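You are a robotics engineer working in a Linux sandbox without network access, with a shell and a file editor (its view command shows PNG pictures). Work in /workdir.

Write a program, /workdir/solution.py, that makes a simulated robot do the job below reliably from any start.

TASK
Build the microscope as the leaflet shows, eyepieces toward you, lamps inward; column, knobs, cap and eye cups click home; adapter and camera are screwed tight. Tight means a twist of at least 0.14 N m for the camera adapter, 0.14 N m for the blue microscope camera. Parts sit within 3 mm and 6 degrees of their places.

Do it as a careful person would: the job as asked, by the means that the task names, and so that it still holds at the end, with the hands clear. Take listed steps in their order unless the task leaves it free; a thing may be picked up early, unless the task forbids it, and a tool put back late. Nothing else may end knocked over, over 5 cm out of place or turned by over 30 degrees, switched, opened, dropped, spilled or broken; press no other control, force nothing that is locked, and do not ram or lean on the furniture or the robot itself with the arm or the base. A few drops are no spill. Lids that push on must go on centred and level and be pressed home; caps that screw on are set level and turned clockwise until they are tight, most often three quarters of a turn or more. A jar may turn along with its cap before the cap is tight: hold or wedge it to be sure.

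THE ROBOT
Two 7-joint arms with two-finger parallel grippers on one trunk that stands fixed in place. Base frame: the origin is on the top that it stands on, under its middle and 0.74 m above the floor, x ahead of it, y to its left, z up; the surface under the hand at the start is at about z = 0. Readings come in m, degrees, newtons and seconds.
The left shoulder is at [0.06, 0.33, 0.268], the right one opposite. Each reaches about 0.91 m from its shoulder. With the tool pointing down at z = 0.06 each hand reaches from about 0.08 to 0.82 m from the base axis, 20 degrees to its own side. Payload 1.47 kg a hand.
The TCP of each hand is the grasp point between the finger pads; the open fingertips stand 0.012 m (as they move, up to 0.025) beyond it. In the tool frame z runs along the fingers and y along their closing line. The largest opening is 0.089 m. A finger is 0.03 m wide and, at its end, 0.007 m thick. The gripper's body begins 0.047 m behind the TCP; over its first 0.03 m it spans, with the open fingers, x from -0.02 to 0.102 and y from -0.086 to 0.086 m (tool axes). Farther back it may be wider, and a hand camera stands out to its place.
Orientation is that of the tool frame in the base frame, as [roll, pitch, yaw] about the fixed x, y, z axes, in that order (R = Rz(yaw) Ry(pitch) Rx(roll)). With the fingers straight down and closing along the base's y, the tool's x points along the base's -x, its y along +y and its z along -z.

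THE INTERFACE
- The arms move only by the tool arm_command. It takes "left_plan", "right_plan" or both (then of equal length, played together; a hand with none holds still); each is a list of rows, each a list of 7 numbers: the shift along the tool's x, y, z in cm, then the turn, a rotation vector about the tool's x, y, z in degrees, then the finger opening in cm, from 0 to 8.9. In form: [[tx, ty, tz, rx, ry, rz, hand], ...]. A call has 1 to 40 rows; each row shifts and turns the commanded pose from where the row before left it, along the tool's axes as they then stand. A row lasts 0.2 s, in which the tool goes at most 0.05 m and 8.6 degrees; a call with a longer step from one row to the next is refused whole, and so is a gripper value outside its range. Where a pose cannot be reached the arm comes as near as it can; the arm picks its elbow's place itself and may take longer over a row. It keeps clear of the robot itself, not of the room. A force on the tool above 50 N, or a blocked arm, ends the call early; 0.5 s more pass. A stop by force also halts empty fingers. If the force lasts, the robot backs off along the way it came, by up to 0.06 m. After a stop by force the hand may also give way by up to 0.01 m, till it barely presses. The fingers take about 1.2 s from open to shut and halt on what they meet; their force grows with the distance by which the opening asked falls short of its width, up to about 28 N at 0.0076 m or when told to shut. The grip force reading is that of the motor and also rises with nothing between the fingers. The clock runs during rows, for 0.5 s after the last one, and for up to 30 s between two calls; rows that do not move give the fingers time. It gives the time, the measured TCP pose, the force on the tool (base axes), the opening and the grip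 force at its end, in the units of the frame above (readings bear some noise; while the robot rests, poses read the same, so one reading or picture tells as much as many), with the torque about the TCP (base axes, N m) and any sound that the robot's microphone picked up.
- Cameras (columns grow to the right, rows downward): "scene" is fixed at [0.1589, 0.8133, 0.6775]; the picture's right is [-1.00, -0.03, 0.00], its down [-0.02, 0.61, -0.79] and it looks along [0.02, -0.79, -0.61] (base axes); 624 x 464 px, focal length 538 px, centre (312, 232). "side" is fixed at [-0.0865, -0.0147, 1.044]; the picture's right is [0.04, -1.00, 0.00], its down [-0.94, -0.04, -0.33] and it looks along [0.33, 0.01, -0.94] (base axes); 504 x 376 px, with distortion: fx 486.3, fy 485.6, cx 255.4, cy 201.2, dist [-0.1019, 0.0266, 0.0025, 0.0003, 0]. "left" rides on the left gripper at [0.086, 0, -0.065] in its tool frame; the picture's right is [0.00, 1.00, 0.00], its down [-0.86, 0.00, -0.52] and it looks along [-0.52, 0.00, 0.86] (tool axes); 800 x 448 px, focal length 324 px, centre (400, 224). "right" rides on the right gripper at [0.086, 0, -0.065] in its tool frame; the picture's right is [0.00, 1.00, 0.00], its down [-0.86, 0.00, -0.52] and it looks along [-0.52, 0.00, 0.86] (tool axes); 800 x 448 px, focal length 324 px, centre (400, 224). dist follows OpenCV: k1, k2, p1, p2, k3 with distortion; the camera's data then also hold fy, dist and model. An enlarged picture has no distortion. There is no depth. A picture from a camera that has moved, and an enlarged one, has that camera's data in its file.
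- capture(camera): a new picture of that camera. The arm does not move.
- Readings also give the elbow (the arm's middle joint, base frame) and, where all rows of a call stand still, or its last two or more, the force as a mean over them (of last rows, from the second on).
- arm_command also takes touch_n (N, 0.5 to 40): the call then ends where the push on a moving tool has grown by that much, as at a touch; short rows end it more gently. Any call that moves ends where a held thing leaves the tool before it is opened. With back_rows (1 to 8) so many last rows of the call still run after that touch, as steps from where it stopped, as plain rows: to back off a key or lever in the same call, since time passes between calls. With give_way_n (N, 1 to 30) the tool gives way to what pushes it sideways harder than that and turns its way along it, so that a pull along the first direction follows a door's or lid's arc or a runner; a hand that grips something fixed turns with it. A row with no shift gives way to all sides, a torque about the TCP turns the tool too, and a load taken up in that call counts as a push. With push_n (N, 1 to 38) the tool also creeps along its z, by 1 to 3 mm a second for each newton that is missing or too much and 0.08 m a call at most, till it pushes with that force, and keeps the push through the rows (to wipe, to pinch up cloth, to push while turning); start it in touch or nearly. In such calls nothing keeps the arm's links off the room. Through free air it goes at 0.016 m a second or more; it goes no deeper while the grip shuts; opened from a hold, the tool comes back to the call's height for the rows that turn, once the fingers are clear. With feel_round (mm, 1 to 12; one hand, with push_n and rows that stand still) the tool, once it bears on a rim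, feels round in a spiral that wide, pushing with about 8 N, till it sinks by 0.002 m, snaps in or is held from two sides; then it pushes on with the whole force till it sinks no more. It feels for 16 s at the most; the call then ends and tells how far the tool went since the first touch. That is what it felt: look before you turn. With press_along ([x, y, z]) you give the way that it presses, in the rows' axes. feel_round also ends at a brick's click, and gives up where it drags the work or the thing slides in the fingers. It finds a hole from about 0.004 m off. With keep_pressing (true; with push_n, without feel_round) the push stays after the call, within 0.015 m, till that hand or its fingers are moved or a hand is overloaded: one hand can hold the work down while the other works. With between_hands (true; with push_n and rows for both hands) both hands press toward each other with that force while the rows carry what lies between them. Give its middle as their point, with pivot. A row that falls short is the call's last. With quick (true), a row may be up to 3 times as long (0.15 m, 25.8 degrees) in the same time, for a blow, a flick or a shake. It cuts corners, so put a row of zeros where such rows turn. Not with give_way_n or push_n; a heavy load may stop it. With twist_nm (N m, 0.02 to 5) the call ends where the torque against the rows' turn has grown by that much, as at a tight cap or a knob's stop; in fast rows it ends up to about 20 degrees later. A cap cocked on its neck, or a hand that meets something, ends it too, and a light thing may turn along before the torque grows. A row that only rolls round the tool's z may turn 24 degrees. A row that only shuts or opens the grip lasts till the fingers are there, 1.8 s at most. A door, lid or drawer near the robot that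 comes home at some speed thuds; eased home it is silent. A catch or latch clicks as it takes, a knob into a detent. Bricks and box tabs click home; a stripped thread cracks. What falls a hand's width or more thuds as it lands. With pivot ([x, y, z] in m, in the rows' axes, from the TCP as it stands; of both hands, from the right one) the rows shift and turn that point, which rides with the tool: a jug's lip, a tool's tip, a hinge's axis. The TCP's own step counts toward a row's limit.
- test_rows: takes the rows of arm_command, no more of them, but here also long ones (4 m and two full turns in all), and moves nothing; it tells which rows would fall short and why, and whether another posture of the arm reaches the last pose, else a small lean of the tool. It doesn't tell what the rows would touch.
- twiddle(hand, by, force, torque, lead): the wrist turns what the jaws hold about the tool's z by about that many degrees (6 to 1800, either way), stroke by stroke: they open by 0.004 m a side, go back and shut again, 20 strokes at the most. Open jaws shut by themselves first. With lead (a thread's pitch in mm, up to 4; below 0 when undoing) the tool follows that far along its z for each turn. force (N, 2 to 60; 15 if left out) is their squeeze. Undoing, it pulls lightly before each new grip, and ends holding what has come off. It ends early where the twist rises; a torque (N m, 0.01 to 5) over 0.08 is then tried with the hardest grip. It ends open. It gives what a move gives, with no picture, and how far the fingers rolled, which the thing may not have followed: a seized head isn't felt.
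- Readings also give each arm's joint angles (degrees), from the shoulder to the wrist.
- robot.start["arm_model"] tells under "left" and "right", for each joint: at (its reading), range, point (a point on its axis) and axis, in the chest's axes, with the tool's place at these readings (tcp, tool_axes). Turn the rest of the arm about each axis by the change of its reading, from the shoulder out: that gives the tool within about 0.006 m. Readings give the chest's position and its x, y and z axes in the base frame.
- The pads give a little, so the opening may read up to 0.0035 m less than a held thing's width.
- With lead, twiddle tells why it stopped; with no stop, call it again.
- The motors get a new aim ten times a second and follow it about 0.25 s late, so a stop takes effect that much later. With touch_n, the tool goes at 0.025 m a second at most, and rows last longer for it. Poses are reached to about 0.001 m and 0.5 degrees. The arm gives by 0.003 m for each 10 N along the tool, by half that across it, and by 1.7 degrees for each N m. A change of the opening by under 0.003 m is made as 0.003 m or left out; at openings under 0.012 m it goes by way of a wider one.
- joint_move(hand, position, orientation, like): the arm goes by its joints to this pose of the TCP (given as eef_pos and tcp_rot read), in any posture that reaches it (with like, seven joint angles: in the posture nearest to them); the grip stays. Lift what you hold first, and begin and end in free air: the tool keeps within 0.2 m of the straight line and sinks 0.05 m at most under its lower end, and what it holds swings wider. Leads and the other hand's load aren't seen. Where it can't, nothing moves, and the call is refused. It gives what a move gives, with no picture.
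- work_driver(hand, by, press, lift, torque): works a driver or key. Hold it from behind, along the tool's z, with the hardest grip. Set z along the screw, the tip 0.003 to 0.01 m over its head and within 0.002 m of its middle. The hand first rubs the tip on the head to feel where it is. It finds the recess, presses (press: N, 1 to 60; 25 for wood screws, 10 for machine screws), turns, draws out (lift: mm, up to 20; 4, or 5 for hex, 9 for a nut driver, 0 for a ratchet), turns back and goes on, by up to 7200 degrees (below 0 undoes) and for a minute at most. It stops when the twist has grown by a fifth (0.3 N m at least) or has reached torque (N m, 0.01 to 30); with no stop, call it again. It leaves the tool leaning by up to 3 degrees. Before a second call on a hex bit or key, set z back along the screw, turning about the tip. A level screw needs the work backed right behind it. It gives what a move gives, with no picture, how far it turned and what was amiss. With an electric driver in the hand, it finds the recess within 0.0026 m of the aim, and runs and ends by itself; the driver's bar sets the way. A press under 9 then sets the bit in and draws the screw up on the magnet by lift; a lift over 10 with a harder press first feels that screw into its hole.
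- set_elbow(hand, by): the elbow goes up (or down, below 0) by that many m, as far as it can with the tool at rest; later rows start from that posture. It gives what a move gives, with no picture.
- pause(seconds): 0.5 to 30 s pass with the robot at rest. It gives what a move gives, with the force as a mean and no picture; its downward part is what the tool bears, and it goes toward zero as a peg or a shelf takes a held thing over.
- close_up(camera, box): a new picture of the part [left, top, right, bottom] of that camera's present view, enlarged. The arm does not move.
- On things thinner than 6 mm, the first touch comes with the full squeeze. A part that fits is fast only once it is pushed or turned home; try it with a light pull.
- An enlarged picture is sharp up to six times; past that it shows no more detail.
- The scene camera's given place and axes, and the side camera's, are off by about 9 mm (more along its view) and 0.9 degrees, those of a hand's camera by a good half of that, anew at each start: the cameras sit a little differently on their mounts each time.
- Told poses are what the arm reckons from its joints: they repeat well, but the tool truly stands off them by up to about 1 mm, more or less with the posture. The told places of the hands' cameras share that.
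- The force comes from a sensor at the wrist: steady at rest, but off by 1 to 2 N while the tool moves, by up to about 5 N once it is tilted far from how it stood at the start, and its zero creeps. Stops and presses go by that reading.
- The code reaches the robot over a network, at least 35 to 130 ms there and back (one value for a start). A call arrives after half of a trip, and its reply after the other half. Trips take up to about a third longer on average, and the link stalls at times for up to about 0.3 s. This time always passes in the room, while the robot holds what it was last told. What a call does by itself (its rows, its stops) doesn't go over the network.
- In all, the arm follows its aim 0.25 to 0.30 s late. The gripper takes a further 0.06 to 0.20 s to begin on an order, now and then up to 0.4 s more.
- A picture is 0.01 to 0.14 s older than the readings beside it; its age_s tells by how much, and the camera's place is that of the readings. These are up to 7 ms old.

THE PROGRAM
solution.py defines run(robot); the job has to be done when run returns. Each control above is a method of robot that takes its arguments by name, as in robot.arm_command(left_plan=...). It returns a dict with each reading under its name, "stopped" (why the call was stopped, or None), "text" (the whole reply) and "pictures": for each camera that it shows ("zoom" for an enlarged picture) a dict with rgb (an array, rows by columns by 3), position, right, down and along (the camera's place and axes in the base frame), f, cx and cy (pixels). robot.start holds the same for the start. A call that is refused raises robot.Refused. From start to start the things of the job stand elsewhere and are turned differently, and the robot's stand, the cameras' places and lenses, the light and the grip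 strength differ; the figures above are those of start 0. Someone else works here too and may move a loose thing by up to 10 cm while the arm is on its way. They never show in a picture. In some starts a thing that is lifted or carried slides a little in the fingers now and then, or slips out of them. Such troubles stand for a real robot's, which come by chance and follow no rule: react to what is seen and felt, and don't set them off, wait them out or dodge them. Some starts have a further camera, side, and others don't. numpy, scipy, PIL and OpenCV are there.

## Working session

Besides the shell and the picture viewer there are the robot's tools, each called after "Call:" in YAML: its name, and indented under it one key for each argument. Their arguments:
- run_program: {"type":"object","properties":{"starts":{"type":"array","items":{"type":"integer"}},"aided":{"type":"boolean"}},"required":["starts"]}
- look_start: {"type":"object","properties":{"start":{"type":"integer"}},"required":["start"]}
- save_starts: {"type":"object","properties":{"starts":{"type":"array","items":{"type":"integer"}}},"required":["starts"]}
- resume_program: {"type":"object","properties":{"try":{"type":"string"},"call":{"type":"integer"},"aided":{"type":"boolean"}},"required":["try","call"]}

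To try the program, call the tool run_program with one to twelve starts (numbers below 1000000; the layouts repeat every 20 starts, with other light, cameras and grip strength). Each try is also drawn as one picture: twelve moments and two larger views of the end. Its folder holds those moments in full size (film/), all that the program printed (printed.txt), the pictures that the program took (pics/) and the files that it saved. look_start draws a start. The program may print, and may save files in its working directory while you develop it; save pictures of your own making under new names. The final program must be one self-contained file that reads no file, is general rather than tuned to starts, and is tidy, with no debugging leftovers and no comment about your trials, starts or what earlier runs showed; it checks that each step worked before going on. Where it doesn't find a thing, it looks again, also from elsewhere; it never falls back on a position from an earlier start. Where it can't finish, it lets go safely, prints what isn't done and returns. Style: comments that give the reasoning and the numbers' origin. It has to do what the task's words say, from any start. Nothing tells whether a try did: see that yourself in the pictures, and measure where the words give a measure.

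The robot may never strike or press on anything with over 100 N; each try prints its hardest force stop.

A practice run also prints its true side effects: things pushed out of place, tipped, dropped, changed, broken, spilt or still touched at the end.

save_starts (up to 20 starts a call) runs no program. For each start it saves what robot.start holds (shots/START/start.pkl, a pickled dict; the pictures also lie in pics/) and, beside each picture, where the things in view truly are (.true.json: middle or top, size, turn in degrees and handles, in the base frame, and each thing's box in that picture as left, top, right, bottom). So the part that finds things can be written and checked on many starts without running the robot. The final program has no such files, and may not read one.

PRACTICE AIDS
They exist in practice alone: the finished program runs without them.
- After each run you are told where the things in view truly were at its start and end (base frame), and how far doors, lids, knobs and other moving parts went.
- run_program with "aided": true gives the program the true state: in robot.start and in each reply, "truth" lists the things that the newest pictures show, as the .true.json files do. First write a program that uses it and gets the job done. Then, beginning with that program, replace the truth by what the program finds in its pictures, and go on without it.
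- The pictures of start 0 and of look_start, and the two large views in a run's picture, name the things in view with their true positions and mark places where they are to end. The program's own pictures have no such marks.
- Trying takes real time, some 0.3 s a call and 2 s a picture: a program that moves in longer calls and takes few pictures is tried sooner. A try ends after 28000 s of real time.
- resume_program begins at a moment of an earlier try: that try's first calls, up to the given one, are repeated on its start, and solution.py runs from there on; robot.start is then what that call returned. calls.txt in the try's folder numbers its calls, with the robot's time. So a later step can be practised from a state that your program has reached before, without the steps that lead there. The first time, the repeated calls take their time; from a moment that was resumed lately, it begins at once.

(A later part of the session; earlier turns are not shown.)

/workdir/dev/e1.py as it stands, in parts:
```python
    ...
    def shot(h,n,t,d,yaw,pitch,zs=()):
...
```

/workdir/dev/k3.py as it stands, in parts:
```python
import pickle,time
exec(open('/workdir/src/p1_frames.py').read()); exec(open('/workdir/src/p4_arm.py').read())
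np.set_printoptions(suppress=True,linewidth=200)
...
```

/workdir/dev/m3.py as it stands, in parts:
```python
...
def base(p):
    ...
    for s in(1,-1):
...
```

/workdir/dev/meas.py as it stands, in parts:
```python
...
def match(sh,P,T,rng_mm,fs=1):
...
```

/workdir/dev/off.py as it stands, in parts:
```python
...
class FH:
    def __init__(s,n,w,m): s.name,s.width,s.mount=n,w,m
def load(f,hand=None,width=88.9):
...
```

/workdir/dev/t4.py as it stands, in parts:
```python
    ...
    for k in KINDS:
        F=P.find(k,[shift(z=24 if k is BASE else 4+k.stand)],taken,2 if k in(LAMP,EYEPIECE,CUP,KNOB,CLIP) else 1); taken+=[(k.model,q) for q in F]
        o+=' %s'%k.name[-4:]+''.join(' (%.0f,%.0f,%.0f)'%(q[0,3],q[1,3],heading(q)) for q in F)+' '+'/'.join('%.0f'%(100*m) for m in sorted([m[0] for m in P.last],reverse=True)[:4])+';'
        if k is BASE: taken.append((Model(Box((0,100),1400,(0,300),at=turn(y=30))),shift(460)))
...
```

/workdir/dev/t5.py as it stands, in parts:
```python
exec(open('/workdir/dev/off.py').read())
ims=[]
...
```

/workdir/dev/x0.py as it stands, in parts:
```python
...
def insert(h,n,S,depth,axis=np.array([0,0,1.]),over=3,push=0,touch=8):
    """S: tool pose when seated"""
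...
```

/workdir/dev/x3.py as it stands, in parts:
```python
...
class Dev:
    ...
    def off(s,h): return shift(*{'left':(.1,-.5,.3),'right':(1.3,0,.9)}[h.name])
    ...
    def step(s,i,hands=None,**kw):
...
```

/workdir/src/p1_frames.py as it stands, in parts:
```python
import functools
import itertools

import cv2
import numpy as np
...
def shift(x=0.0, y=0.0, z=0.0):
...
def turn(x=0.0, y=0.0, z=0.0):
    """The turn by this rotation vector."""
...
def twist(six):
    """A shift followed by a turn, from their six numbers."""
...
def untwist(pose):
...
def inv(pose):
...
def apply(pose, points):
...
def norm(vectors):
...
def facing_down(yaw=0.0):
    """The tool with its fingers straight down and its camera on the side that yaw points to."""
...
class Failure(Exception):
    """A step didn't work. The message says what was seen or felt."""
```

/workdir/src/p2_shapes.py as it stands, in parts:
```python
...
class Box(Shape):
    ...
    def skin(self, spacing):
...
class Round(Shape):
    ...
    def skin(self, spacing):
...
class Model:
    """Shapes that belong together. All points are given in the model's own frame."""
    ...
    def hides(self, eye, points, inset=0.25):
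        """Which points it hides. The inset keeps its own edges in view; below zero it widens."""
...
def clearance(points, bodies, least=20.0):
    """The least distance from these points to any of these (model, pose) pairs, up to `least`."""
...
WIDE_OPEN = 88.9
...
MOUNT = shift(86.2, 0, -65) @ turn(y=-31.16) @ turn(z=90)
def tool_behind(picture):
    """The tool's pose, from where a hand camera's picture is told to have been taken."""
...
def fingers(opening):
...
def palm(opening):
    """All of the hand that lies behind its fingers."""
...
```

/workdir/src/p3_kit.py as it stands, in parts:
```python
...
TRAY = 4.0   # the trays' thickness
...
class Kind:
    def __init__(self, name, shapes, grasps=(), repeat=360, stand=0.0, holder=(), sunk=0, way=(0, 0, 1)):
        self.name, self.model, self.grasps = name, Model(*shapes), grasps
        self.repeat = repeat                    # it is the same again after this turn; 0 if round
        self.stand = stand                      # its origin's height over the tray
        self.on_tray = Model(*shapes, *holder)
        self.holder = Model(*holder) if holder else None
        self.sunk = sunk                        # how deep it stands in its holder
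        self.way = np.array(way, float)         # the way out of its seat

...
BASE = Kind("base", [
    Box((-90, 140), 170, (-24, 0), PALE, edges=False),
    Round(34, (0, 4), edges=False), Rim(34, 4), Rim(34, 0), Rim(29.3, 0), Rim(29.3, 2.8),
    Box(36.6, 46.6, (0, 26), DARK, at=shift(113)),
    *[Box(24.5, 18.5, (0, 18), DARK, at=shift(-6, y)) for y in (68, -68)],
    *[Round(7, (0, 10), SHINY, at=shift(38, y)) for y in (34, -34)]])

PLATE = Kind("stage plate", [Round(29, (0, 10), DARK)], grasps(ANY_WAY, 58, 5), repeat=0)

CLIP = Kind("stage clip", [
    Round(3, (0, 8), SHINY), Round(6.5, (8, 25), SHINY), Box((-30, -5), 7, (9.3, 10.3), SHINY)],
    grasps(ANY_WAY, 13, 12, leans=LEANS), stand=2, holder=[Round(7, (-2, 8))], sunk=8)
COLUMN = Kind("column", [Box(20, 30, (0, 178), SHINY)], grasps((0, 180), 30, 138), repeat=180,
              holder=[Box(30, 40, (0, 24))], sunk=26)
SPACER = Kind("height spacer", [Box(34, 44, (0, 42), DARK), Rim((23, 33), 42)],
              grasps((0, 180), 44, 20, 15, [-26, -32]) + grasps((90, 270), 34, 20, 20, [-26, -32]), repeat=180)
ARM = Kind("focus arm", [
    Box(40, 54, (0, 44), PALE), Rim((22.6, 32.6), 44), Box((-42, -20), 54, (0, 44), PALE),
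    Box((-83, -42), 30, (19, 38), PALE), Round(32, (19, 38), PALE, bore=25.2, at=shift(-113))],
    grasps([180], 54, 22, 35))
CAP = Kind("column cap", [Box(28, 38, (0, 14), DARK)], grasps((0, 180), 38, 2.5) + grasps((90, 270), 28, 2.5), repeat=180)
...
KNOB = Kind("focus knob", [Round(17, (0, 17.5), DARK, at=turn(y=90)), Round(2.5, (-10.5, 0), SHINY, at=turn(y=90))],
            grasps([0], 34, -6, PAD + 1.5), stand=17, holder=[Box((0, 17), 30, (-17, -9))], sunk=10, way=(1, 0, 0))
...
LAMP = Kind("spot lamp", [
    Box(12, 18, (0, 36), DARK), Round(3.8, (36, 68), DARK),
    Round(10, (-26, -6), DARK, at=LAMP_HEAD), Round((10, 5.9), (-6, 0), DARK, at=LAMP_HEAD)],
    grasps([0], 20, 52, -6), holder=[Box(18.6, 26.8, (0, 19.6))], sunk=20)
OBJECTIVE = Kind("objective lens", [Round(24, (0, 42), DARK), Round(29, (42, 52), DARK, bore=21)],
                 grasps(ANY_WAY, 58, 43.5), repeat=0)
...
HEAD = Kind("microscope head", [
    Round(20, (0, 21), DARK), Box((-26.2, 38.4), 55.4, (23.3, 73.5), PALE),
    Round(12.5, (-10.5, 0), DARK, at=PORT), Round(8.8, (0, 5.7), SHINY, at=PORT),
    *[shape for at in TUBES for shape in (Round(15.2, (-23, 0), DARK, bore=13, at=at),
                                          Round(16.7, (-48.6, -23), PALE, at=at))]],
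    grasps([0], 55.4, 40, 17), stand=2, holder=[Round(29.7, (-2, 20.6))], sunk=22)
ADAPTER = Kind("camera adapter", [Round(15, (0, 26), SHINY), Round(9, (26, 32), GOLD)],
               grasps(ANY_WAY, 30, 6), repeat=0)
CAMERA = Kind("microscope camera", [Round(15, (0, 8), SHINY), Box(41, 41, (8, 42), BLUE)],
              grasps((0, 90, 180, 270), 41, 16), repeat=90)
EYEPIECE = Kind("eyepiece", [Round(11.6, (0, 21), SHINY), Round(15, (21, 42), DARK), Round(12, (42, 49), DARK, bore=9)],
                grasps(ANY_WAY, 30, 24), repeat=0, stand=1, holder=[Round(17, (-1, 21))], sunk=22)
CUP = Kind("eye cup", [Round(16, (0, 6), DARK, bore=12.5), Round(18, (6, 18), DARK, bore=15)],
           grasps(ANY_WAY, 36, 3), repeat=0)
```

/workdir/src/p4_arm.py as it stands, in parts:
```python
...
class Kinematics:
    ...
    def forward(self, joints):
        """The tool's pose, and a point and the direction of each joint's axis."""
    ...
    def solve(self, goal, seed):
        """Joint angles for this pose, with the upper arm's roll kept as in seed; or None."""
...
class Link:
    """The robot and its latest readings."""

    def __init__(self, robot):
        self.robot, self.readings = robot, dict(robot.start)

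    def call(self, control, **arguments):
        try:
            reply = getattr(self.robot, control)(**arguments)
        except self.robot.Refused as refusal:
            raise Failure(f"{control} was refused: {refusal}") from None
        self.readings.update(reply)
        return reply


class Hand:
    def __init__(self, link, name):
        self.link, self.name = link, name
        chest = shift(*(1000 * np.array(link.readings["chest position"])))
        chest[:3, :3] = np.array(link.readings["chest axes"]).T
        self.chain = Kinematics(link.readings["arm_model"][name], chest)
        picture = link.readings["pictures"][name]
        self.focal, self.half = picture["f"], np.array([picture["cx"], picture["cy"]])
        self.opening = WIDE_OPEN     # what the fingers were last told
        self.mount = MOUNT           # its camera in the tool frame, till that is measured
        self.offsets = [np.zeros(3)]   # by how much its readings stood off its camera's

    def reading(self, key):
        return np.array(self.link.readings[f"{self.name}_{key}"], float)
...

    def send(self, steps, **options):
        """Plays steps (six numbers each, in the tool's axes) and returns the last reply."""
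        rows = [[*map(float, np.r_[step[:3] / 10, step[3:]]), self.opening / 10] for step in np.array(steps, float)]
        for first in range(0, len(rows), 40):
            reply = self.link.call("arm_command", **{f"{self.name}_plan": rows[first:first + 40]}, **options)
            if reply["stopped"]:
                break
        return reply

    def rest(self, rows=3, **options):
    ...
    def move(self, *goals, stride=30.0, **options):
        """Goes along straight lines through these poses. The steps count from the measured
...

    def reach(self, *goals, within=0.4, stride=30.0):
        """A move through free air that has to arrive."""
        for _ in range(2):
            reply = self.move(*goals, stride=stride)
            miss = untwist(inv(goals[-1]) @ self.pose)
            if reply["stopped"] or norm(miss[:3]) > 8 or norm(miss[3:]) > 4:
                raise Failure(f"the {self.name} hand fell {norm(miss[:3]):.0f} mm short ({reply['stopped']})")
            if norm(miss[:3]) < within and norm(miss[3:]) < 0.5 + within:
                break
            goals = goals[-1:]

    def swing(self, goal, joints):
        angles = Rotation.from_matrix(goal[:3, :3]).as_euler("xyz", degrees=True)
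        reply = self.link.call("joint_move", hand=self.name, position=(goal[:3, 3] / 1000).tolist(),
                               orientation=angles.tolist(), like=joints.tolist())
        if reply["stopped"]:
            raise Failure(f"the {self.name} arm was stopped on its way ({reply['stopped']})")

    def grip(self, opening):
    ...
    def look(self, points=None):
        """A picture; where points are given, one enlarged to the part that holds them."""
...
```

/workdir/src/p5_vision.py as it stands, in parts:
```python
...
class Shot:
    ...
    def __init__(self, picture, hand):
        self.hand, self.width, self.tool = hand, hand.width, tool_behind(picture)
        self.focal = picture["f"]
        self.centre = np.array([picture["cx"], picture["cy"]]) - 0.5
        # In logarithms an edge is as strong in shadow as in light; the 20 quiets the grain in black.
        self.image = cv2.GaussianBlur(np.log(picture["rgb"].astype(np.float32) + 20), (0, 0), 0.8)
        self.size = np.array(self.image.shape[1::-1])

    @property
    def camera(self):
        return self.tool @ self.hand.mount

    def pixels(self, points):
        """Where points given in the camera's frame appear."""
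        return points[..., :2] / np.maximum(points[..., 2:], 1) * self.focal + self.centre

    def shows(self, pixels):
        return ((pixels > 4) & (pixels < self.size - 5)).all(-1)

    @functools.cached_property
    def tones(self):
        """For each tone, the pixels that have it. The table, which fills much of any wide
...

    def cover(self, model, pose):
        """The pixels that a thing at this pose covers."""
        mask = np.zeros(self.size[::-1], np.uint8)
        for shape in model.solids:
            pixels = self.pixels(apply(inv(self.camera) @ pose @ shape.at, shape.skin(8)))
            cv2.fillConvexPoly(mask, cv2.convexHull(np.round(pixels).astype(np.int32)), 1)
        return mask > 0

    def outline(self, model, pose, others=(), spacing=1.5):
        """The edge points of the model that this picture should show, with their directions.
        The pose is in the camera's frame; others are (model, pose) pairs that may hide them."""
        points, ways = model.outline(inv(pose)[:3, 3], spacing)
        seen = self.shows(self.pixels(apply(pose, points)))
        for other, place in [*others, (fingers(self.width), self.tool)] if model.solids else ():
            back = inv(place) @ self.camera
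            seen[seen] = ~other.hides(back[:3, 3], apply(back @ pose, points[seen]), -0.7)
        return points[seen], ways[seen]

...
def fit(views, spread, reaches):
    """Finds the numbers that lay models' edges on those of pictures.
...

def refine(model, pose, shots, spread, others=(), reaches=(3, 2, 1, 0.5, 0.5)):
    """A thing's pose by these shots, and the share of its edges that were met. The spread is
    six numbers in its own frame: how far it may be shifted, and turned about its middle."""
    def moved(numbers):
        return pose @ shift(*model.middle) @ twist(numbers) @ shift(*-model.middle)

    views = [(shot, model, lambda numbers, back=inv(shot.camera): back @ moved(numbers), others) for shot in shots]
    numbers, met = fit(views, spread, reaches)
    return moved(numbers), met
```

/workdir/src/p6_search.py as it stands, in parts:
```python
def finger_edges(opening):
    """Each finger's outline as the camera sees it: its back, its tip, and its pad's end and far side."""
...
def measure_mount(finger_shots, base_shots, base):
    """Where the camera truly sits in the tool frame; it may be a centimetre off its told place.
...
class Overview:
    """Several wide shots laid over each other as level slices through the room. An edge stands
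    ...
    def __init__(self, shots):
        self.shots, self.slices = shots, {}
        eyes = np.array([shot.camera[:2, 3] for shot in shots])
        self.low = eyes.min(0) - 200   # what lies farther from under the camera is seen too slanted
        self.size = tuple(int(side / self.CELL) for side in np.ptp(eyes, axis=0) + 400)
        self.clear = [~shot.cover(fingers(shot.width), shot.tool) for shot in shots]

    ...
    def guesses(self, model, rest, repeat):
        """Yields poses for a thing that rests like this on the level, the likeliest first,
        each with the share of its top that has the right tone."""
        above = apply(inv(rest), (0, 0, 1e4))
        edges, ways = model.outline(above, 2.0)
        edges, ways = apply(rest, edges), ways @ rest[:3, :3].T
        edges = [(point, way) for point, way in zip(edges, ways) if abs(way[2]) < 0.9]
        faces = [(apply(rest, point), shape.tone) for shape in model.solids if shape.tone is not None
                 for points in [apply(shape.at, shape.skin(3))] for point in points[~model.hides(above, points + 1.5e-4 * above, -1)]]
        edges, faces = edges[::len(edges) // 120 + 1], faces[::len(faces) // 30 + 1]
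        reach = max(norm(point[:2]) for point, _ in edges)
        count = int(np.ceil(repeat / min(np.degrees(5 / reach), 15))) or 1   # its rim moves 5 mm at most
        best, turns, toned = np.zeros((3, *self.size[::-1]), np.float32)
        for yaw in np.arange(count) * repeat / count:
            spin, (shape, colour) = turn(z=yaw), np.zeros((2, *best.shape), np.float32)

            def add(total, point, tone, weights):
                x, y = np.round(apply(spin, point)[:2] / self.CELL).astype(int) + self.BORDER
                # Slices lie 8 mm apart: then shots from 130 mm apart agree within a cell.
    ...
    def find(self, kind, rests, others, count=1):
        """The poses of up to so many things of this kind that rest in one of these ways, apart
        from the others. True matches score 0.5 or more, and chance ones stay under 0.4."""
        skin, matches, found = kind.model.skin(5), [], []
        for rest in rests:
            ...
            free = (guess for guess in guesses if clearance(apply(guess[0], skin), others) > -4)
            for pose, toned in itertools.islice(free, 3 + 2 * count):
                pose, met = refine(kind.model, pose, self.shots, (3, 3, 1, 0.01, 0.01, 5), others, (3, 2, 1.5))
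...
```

View /workdir/pics/a.png

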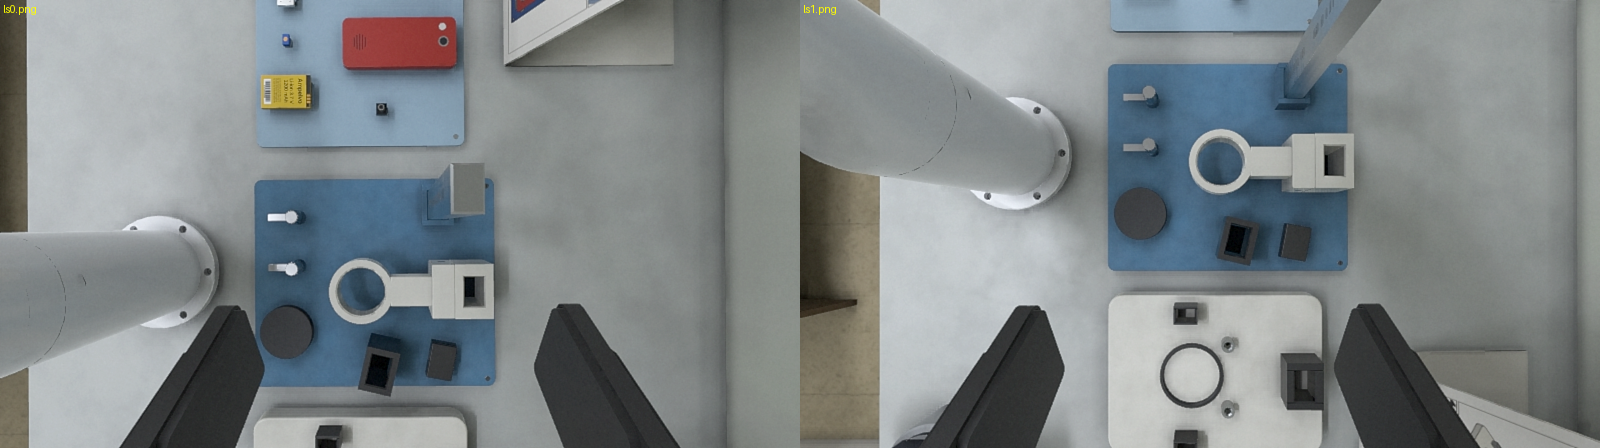

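```bash
cd /workdir; python3 - <<'E'
s=open('/workdir/src/p5_vision.py').read()
s=s.replace('''        self.hand, self.width, self.tool = hand, hand.width, tool_behind(picture)
''','''        self.hand, self.width, self.tool = hand, hand.width, tool_behind(picture)
        self.in_front = [(fingers(self.width), self.tool)]
        if hand.part:
            self.in_front.append((hand.part.kind.model, self.tool @ hand.hold))
''')
s=s.replace('''        for other, place in [*others, (fingers(self.width), self.tool)] if model.solids else ():
''','''        in_front = [body for body in self.in_front if model.solids and body[0] is not model]
        for other, place in [*others, *in_front]:
''')
s=s.replace('''    def cover(self, model, pose):
        """The pixels that a thing at this pose covers."""
        mask = np.zeros(self.size[::-1], np.uint8)
        for shape in model.solids:
            pixels = self.pixels(apply(inv(self.camera) @ pose @ shape.at, shape.skin(8)))
            cv2.fillConvexPoly(mask, cv2.convexHull(np.round(pixels).astype(np.int32)), 1)
        return mask > 0
''','''    def clear(self):
        """The pixels that neither the fingers nor what they hold cover."""
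        mask = np.ones(self.size[::-1], np.uint8)
        for model, pose in self.in_front:
            for shape in model.solids:
                pixels = self.pixels(apply(inv(self.camera) @ pose @ shape.at, shape.skin(8)))
                cv2.fillConvexPoly(mask, cv2.convexHull(np.round(pixels).astype(np.int32)), 0)
        return mask
''')
s=s[:s.index("def refine(")]+'''def refine(model, pose, shots, frame, spread, others=(), reaches=(3, 2, 1, 0.5, 0.5)):
    """A thing's pose by these shots, and the share of its edges that were met. The spread is
    six numbers: how far it may be shifted along the frame's axes, and turned about them."""
    def moved(numbers):
        return frame @ twist(numbers) @ inv(frame) @ pose

    views = [(shot, model, lambda numbers, back=inv(shot.camera): back @ moved(numbers), others) for shot in shots]
    numbers, met = fit(views, spread, reaches)
    return moved(numbers), met
'''
open('/workdir/src/p5_vision.py','w').write(s)
s=open('/workdir/src/p6_search.py').read()
s=s.replace("[~shot.cover(fingers(shot.width), shot.tool) for shot in shots]","[shot.clear() for shot in shots]")
s=s.replace('''        faces = [(apply(rest, point), shape.tone) for shape in model.solids if shape.tone is not None
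                 for points in [apply(shape.at, shape.skin(3))] for point in points[~model.hides(above, points + 1.5e-4 * above, -1)]]
        edges, faces = edges[::len(edges) // 120 + 1], faces[::len(faces) // 30 + 1]
''','''        edges, faces = edges[::len(edges) // 120 + 1], []
        for shape in model.solids:
            points = apply(shape.at, shape.skin(3))
            points = points[~model.hides(above, points + 1.5 * above / norm(above), -1)]
            if shape.tone is not None:   # small shapes get more than their share: they tell the way round
                faces += [(point, shape.tone) for point in apply(rest, points[::int(len(points) ** 0.5) + 1])]
''')
s=s[:s.index("            for pose, toned in itertools.islice(")]+'''            for pose, toned in itertools.islice(free, 6 + 2 * count):
                middle = shift(*apply(pose, kind.model.middle))
                pose, met = refine(kind.model, pose, self.shots, middle, (3, 3, 1.5, 0.01, 0.01, 5), others, (4, 2, 1.5))
                matches.append((met, toned, pose))
        self.last = matches
        for met, toned, pose in sorted(matches, key=lambda match: -match[0] * match[1]):
            apart = clearance(apply(pose, skin), [(kind.model, other) for other in found]) > -2
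            if apart and met * min(toned / 0.6, 1) > 0.42:
                found.append(pose)
        return found[:count]
'''
open('/workdir/src/p6_search.py','w').write(s)
s=open('/workdir/src/p4_arm.py').read()
s=s.replace('''        self.robot, self.readings = robot, dict(robot.start)
''','''        self.robot, self.readings, self.sounds = robot, dict(robot.start), []
''')
s=s.replace('''        self.readings.update(reply)
''','''        self.readings.update(reply)
        self.sounds += re.findall("snap|pop|thud", str(reply.get("heard")))
''')
s=s.replace('''"""The robot and its latest readings."""''','''"""The robot, its latest readings, and all that it has heard."""''')
s=s.replace('''        self.offsets = [np.zeros(3)]   # by how much its readings stood off its camera's
''','''        self.offsets = [np.zeros(3)]   # by how much its readings stood off its camera's
        self.part, self.hold = None, None   # what it holds, and that part's pose in the tool frame
''')
s=s.replace('''    @property
    def force(self):''','''    @property
    def joints(self):
        return self.reading("joint angles")

    @property
    def force(self):''')
s=s.replace('''    def send(self, steps, **options):
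        """Plays steps (six numbers each, in the tool's axes) and returns the last reply."""
        rows = [[*map(float, np.r_[step[:3] / 10, step[3:]]), self.opening / 10] for step in np.array(steps, float)]
        for first in range(0, len(rows), 40):
            reply = self.link.call("arm_command", **{f"{self.name}_plan": rows[first:first + 40]}, **options)
            if reply["stopped"]:
                break
        return reply
''','''    def rows(self, steps):
        return [[*map(float, np.r_[step[:3] / 10, step[3:]]), self.opening / 10] for step in np.array(steps, float)]

    def send(self, steps, **options):
        """Plays steps (six numbers each, in the tool's axes). Gives why they were stopped, if they were."""
        rows = self.rows(steps)
        for first in range(0, len(rows), 40):
            stopped = self.link.call("arm_command", **{f"{self.name}_plan": rows[first:first + 40]}, **options)["stopped"]
            if stopped and "left the tool" in stopped:
                raise Failure("it slipped out of the fingers")
            if stopped:
                return stopped
        return None

    def nudge(self, way, lengths, **options):
        """Goes along a way given in the base frame, by rows of these lengths."""
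        along = self.pose[:3, :3].T @ way
        return self.send([np.r_[along * length, 0, 0, 0] for length in [*lengths, 0, 0]], **options)
''')
s=s.replace('''            reply = self.move(*goals, stride=stride)
            miss = untwist(inv(goals[-1]) @ self.pose)
            if reply["stopped"] or norm(miss[:3]) > 8 or norm(miss[3:]) > 4:
                raise Failure(f"the {self.name} hand fell {norm(miss[:3]):.0f} mm short ({reply['stopped']})")
''','''            stopped = self.move(*goals, **options)
            miss = untwist(inv(goals[-1]) @ self.pose)
            if stopped or norm(miss[:3]) > 8 or norm(miss[3:]) > 4:
                raise Failure(f"the {self.name} hand fell {norm(miss[:3]):.0f} mm short ({stopped})")
''').replace("def reach(self, *goals, within=0.4, stride=30.0):","def reach(self, *goals, within=0.4, **options):")
open('/workdir/src/p4_arm.py','w').write(s)
s=open('/workdir/src/p1_frames.py').read()
s=s.replace("import itertools\n","import itertools\nimport re\n",1); open('/workdir/src/p1_frames.py','w').write(s)
s=open('/workdir/dev/off.py').read()
s=s.replace("s.name,s.width,s.mount=n,w,m","s.name,s.width,s.mount,s.part=n,w,m,None"); open('/workdir/dev/off.py','w').write(s)
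E
cat > src/p7_bench.py <<'E'


# ----------------------------------------------------------------------------------------
# The bench: what stands where, as far as it has been seen, and moves that keep clear of it.
# ----------------------------------------------------------------------------------------

TABLE = (Model(Box(1400, 2000, (-50, 0))), np.eye(4))
POST = (Model(Round(60, (0, 700))), shift(-10))
ARM_FOOT = Model(Round(75, (0, 330)))
UNSEEN = (Model(Box((150, 440), 1400, (0, 190))), np.eye(4))   # no part stands higher than the column
LEAFLET = Model(Box((0, 100), 1400, (0, 300), at=turn(y=30)))  # it leans back, 200 mm behind the stage

# High and to the side, where an idle hand leaves the whole bench to the other one.
PARKED = {"left": shift(300, 620, 350) @ facing_down(50), "right": shift(430, -360, 400) @ facing_down(0)}
# Shots straight down from over these spots cover what both hands can reach, each place twice.
SWEEP = np.array([(340, 400), (270, 310), (340, 220), (270, 120), (330, 0), (270, -90), (340, -180), (270, -270)])

SURE = 0.4   # a thing is there if this share of its edges is met; chance meets about a quarter


class Thing:
    def __init__(self, kind):
        self.kind = kind
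        self.pose = None      # None while it's lost or in a hand
        self.parent = None    # what it has been set on


class Bench:
    def __init__(self, robot):
        self.link = Link(robot)
        self.hands = [Hand(self.link, name) for name in PARKED]
        self.things = [Thing(kind) for kind in KIT]
        self.base = self.things[0]
        self.fixtures = [UNSEEN, POST] + [(ARM_FOOT, shift(*hand.chain.shoulder[:2])) for hand in self.hands]
        for hand in self.hands:
            other = self.other(hand)
            hand.chain.neighbour = other.chain.bones(other.chain.posture([PARKED[other.name]])[1][0])

    def other(self, hand):
        return self.hands[hand is self.hands[0]]

    def bodies(self, but=None):
        return self.fixtures + [(thing.kind.model, thing.pose) for thing in self.things
                                if thing.pose is not None and thing is not but]

    def place(self, thing, pose):
        """Notes where a thing is now. What is built on it has gone along."""
        for child in self.things:
            if child.parent is thing:
                self.place(child, pose @ inv(thing.pose) @ child.pose)
        thing.pose = pose

    # --- Moving about ---

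    def bulk(self, hand):
        """Points all over the hand and what it holds, in the tool frame."""
        load = [apply(hand.hold, hand.part.kind.model.skin(10))] if hand.part else []
        return np.vstack([fingers(hand.width).skin(12), palm(hand.width).skin(20), *load])

    def routes(self, hand, goal, joints):
        """Yields free ways to a pose, the shortest first: (how far to rise, swings, how far to sink).
        A swing goes by the joints, so it's followed here in steps of 4 degrees."""
        chain, other, bulk, start = hand.chain, self.other(hand), self.bulk(hand), hand.pose
        bodies = self.bodies() + [TABLE, (palm(other.width), other.pose), (fingers(other.width), other.pose)]
        bones = other.chain.bones(other.joints)
        apart = min(160, norm(chain.bones(hand.joints)[:, None] - bones).min() - 5)

        def free(first, last):
            ends = [chain.forward(angles)[0][:3, 3] for angles in (first, last)]
            for share in np.linspace(0, 1, int(np.abs(last - first).max() / 4) + 3):
                angles = first + share * (last - first)
                pose = chain.forward(angles)[0]
                # The robot refuses a swing that strays 200 mm from the straight line or sinks 50 mm.
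                if (norm(pose[:3, 3] - ends[0] - share * (ends[1] - ends[0])) > 160
                        or pose[2, 3] < min(ends[0][2], ends[1][2]) - 35
                        or norm(chain.bones(angles)[:, None] - bones).min() < apart
                        or clearance(apply(pose, bulk), bodies, 22) < 22):
                    return False
            return True

        def stops_over(pose, seed):
            stops = {rise: chain.solve(shift(z=rise) @ pose, seed) for rise in range(0, 360, 40)}
            return {rise: angles for rise, angles in stops.items() if angles is not None and free(angles, angles)}

        def effort(route):
            rise, arch, sink = route
            return rise + sink + 40 * (rise > 0) + 40 * (sink > 0) + (0 if arch is None else 80 + arch)

        firsts, lasts = stops_over(start, hand.joints), stops_over(goal, joints)
        for rise, arch, sink in sorted(itertools.product(firsts, (None, 0, 80, 160), lasts), key=effort):
            swings = [(shift(z=sink) @ goal, lasts[sink])]
            if arch is not None:
                halfway = (firsts[rise] + lasts[sink]) / 2
                pose = chain.forward(halfway)[0]
                pose[:3, 3] = (start[:3, 3] + goal[:3, 3]) / 2
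                pose[2, 3] = max(start[2, 3] + rise, goal[2, 3] + sink) + arch
                swings.insert(0, (pose, chain.solve(pose, halfway)))
            stops = [firsts[rise]] + [angles for _, angles in swings]
            if stops[1] is not None and all(map(free, stops, stops[1:])):
                yield rise, swings, sink

    def travel(self, hand, goal, *onward):
        """Takes the hand to a pose, in a posture from which it can go on through the onward ones."""
        posture = hand.chain.posture([goal, *onward])
        if posture is None:
            raise Failure(f"the {hand.name} hand can't reach there")
        for attempt in range(4):   # the robot may refuse a route that looks free here
            routes = self.routes(hand, goal, posture[1][0])
            for rise, swings, sink in itertools.islice(routes, 2 * attempt, 2 * attempt + 1):
                if rise:
                    hand.reach(shift(z=rise) @ hand.pose, within=8)
                if all(hand.swing(*swing) for swing in swings):
                    if sink:
                        hand.reach(goal, within=8)
                    return
        raise Failure(f"no free way for the {hand.name} hand")

    def park(self, hand):
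        if norm(hand.pose[:3, 3] - PARKED[hand.name][:3, 3]) > 10:
            self.travel(hand, PARKED[hand.name])

    # --- Finding things ---

    def sweep(self, spots):
        """Wide shots straight down over these spots, from as low as the hand can pass there."""
        shots = []
        for x, y in spots:
            holding = [hand for hand in self.hands if hand.part]
            hand = holding[0] if holding else self.hands[int(y < 60)]
            self.park(self.other(hand))
            for height, yaw in itertools.product((380, 440, 500), (90, 45, 0, -45)):
                pose = shift(x, y, height) @ facing_down(yaw * hand.chain.side - 90) @ inv(MOUNT)
                posture = hand.chain.posture([pose])
                if posture and posture[0] < 5 and clearance(apply(pose, self.bulk(hand)), self.bodies(), 30) >= 30:
                    self.travel(hand, pose)
                    shots.append(hand.look())
                    break
        return shots

    def calibrate(self, hand):
        """Measures where the hand's camera sits, from three sides of the stage."""
        self.park(self.other(hand))
        of_base, of_fingers = [], []
        for turned, opening in ((-110, 20), (0, 50), (110, WIDE_OPEN)):
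            hand.grip(opening)
            self.travel(hand, shift(*apply(self.base.pose, (30, 0, 225))) @ facing_down(turned - 50 * hand.chain.side))
            of_base.append(hand.look(apply(self.base.pose, BASE.model.skin(20) * 0.7)))
            of_fingers.append(hand.look(apply(hand.pose, finger_edges(opening).outline(np.zeros(3), 5)[0] * 1.2)))
        hand.mount, met = measure_mount(of_fingers, of_base, self.base.pose)
        if met < 0.6:
            raise Failure(f"the {hand.name} hand's camera couldn't be checked against its fingers")

    def survey(self):
        """Finds the base, checks both cameras on it, and then finds the whole kit."""
        for offset in (0, 40):
            shots = self.sweep(SWEEP + offset)
            found = Overview(shots).find(BASE, [shift(z=BASE.stand)], [])
            if found:
                break
        else:
            raise Failure("the microscope's base isn't to be seen")
        self.base.pose = found[0]
        self.fixtures.append((LEAFLET, shift(self.base.pose[0, 3] + 200)))
        for hand in self.hands[::-1]:
            self.calibrate(hand)
        self.fixtures.remove(UNSEEN)
        self.measure(self.base, shots, self.base.pose, (3, 3, 1, 0.01, 0.01, 2))
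        self.spot(self.things, shots)
        lost = [thing for thing in self.things if thing.pose is None]
        if lost:
            self.search(lost, [SWEEP + 40, SWEEP - 40])
        self.fixtures += [(thing.kind.holder, thing.pose) for thing in self.things if thing.kind.holder]

    def spot(self, things, shots):
        """Looks in these shots for those of the things that are lost."""
        view = Overview(shots)
        for kind, alike in itertools.groupby([thing for thing in things if thing.pose is None], lambda thing: thing.kind):
            alike = list(alike)
            others = [body for body in self.bodies() if body[0] is not kind.holder]
            for thing, pose in zip(alike, view.find(kind, [shift(z=kind.stand)], others, len(alike))):
                thing.pose = pose

    def search(self, things, rounds):
        """Looks from one set of spots after the other, till all of these lost things are found."""
        for spots in rounds:
            shots = self.sweep(spots)
            if shots:
                self.spot(things, shots)
            lost = [thing.kind.name for thing in things if thing.pose is None]
            if not lost:
                return
        raise Failure(f"not to be seen: {', '.join(lost)}")

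    def measure(self, thing, shots, frame, spread):
        """Measures a thing anew, near where it was. Tells whether it's there."""
        best = thing.pose, SURE
        for offset in ((0, 0), (5, 0), (-5, 0), (0, 5), (0, -5)):   # one fit draws it in from some 3 mm off
            guess = shift(*offset)
            found = refine(thing.kind.model, guess @ thing.pose, shots, guess @ frame, spread, self.bodies(thing))
            best = max(best, found, key=lambda match: match[1])
            if best[1] > SURE + 0.2:
                break
        self.place(thing, best[0])
        return best[1] > SURE
E
python3 - <<'E'
s=open('/workdir/src/p4_arm.py').read()
s=s.replace('''        angles = Rotation.from_matrix(goal[:3, :3]).as_euler("xyz", degrees=True)
        reply = self.link.call("joint_move", hand=self.name, position=(goal[:3, 3] / 1000).tolist(),
                               orientation=angles.tolist(), like=joints.tolist())
        if reply["stopped"]:
            raise Failure(f"the {self.name} arm was stopped on its way ({reply['stopped']})")
''','''        """Goes to a pose by the joints. Gives False if the robot refuses that."""
        angles = Rotation.from_matrix(goal[:3, :3]).as_euler("xyz", degrees=True)
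        try:
            reply = self.link.call("joint_move", hand=self.name, position=(goal[:3, 3] / 1000).tolist(),
                                   orientation=angles.tolist(), like=joints.tolist())
        except Failure:
            return False
        if reply["stopped"]:
            raise Failure(f"the {self.name} arm was stopped on its way ({reply['stopped']})")
        return True
''')
open('/workdir/src/p4_arm.py','w').write(s)
s=open('/workdir/src/p3_kit.py').read()
s=s.replace("self.stand = stand                      # its origin's height over the tray","self.stand = TRAY + stand               # its origin's height as it's laid out")
s=s.replace("        self.on_tray = Model(*shapes, *holder)\n","")
s=s.replace("for y in (34, -34)]])\n\nPLATE","for y in (34, -34)]], stand=20)\n\nPLATE")
s=s.rstrip()+'''

# In the order of the search: what is large or plain to tell comes first, and masks its place.
KIT = [BASE, ARM, HEAD, OBJECTIVE, PLATE, COLUMN, CAMERA, SPACER, CAP, ADAPTER,
       LAMP, LAMP, EYEPIECE, EYEPIECE, CUP, CUP, KNOB, KNOB, CLIP, CLIP]
'''
open('/workdir/src/p3_kit.py','w').write(s)
s=open('/workdir/src/p7_bench.py').read()
s=s.replace("        self.fixtures.remove(UNSEEN)\n","        self.fixtures = [body for body in self.fixtures if body is not UNSEEN]\n")
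open('/workdir/src/p7_bench.py','w').write(s)
s=open('/workdir/dev/t4.py').read()
s=s.replace("24 if k is BASE else 4+k.stand","k.stand").replace("sorted([m[0] for m in P.last],reverse=True)","sorted([m[0]*m[1] for m in P.last],reverse=True)")
open('/workdir/dev/t4.py','w').write(s)
E
cd dev; python3 t4.py 0 3 14 & python3 t4.py 1 8 18; wait
```

```text
Traceback (most recent call last):
  File "/workdir/dev/t4.py", line 6, in <module>
    F=P.find(k,[shift(z=k.stand)],taken,2 if k in(LAMP,EYEPIECE,CUP,KNOB,CLIP) else 1); taken+=[(k.model,q) for q in F]
  File "<string>", line 109, in find
  File "<string>", line 108, in <genexpr>
  File "<string>", line 94, in guesses
  File "<string>", line 88, in add
cv2.error: OpenCV(4.12.0) /io/opencv/modules/core/src/matmul.dispatch.cpp:657: error: (-215:Assertion failed) src1.size == src2.size in function 'scaleAdd'

Traceback (most recent call last):
  File "/workdir/dev/t4.py", line 6, in <module>
    F=P.find(k,[shift(z=k.stand)],taken,2 if k in(LAMP,EYEPIECE,CUP,KNOB,CLIP) else 1); taken+=[(k.model,q) for q in F]
  File "<string>", line 109, in find
  File "<string>", line 108, in <genexpr>
  File "<string>", line 94, in guesses
  File "<string>", line 88, in add
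cv2.error: OpenCV(4.12.0) /io/opencv/modules/core/src/matmul.dispatch.cpp:657: error: (-215:Assertion failed) src1.size == src2.size in function 'scaleAdd'
```

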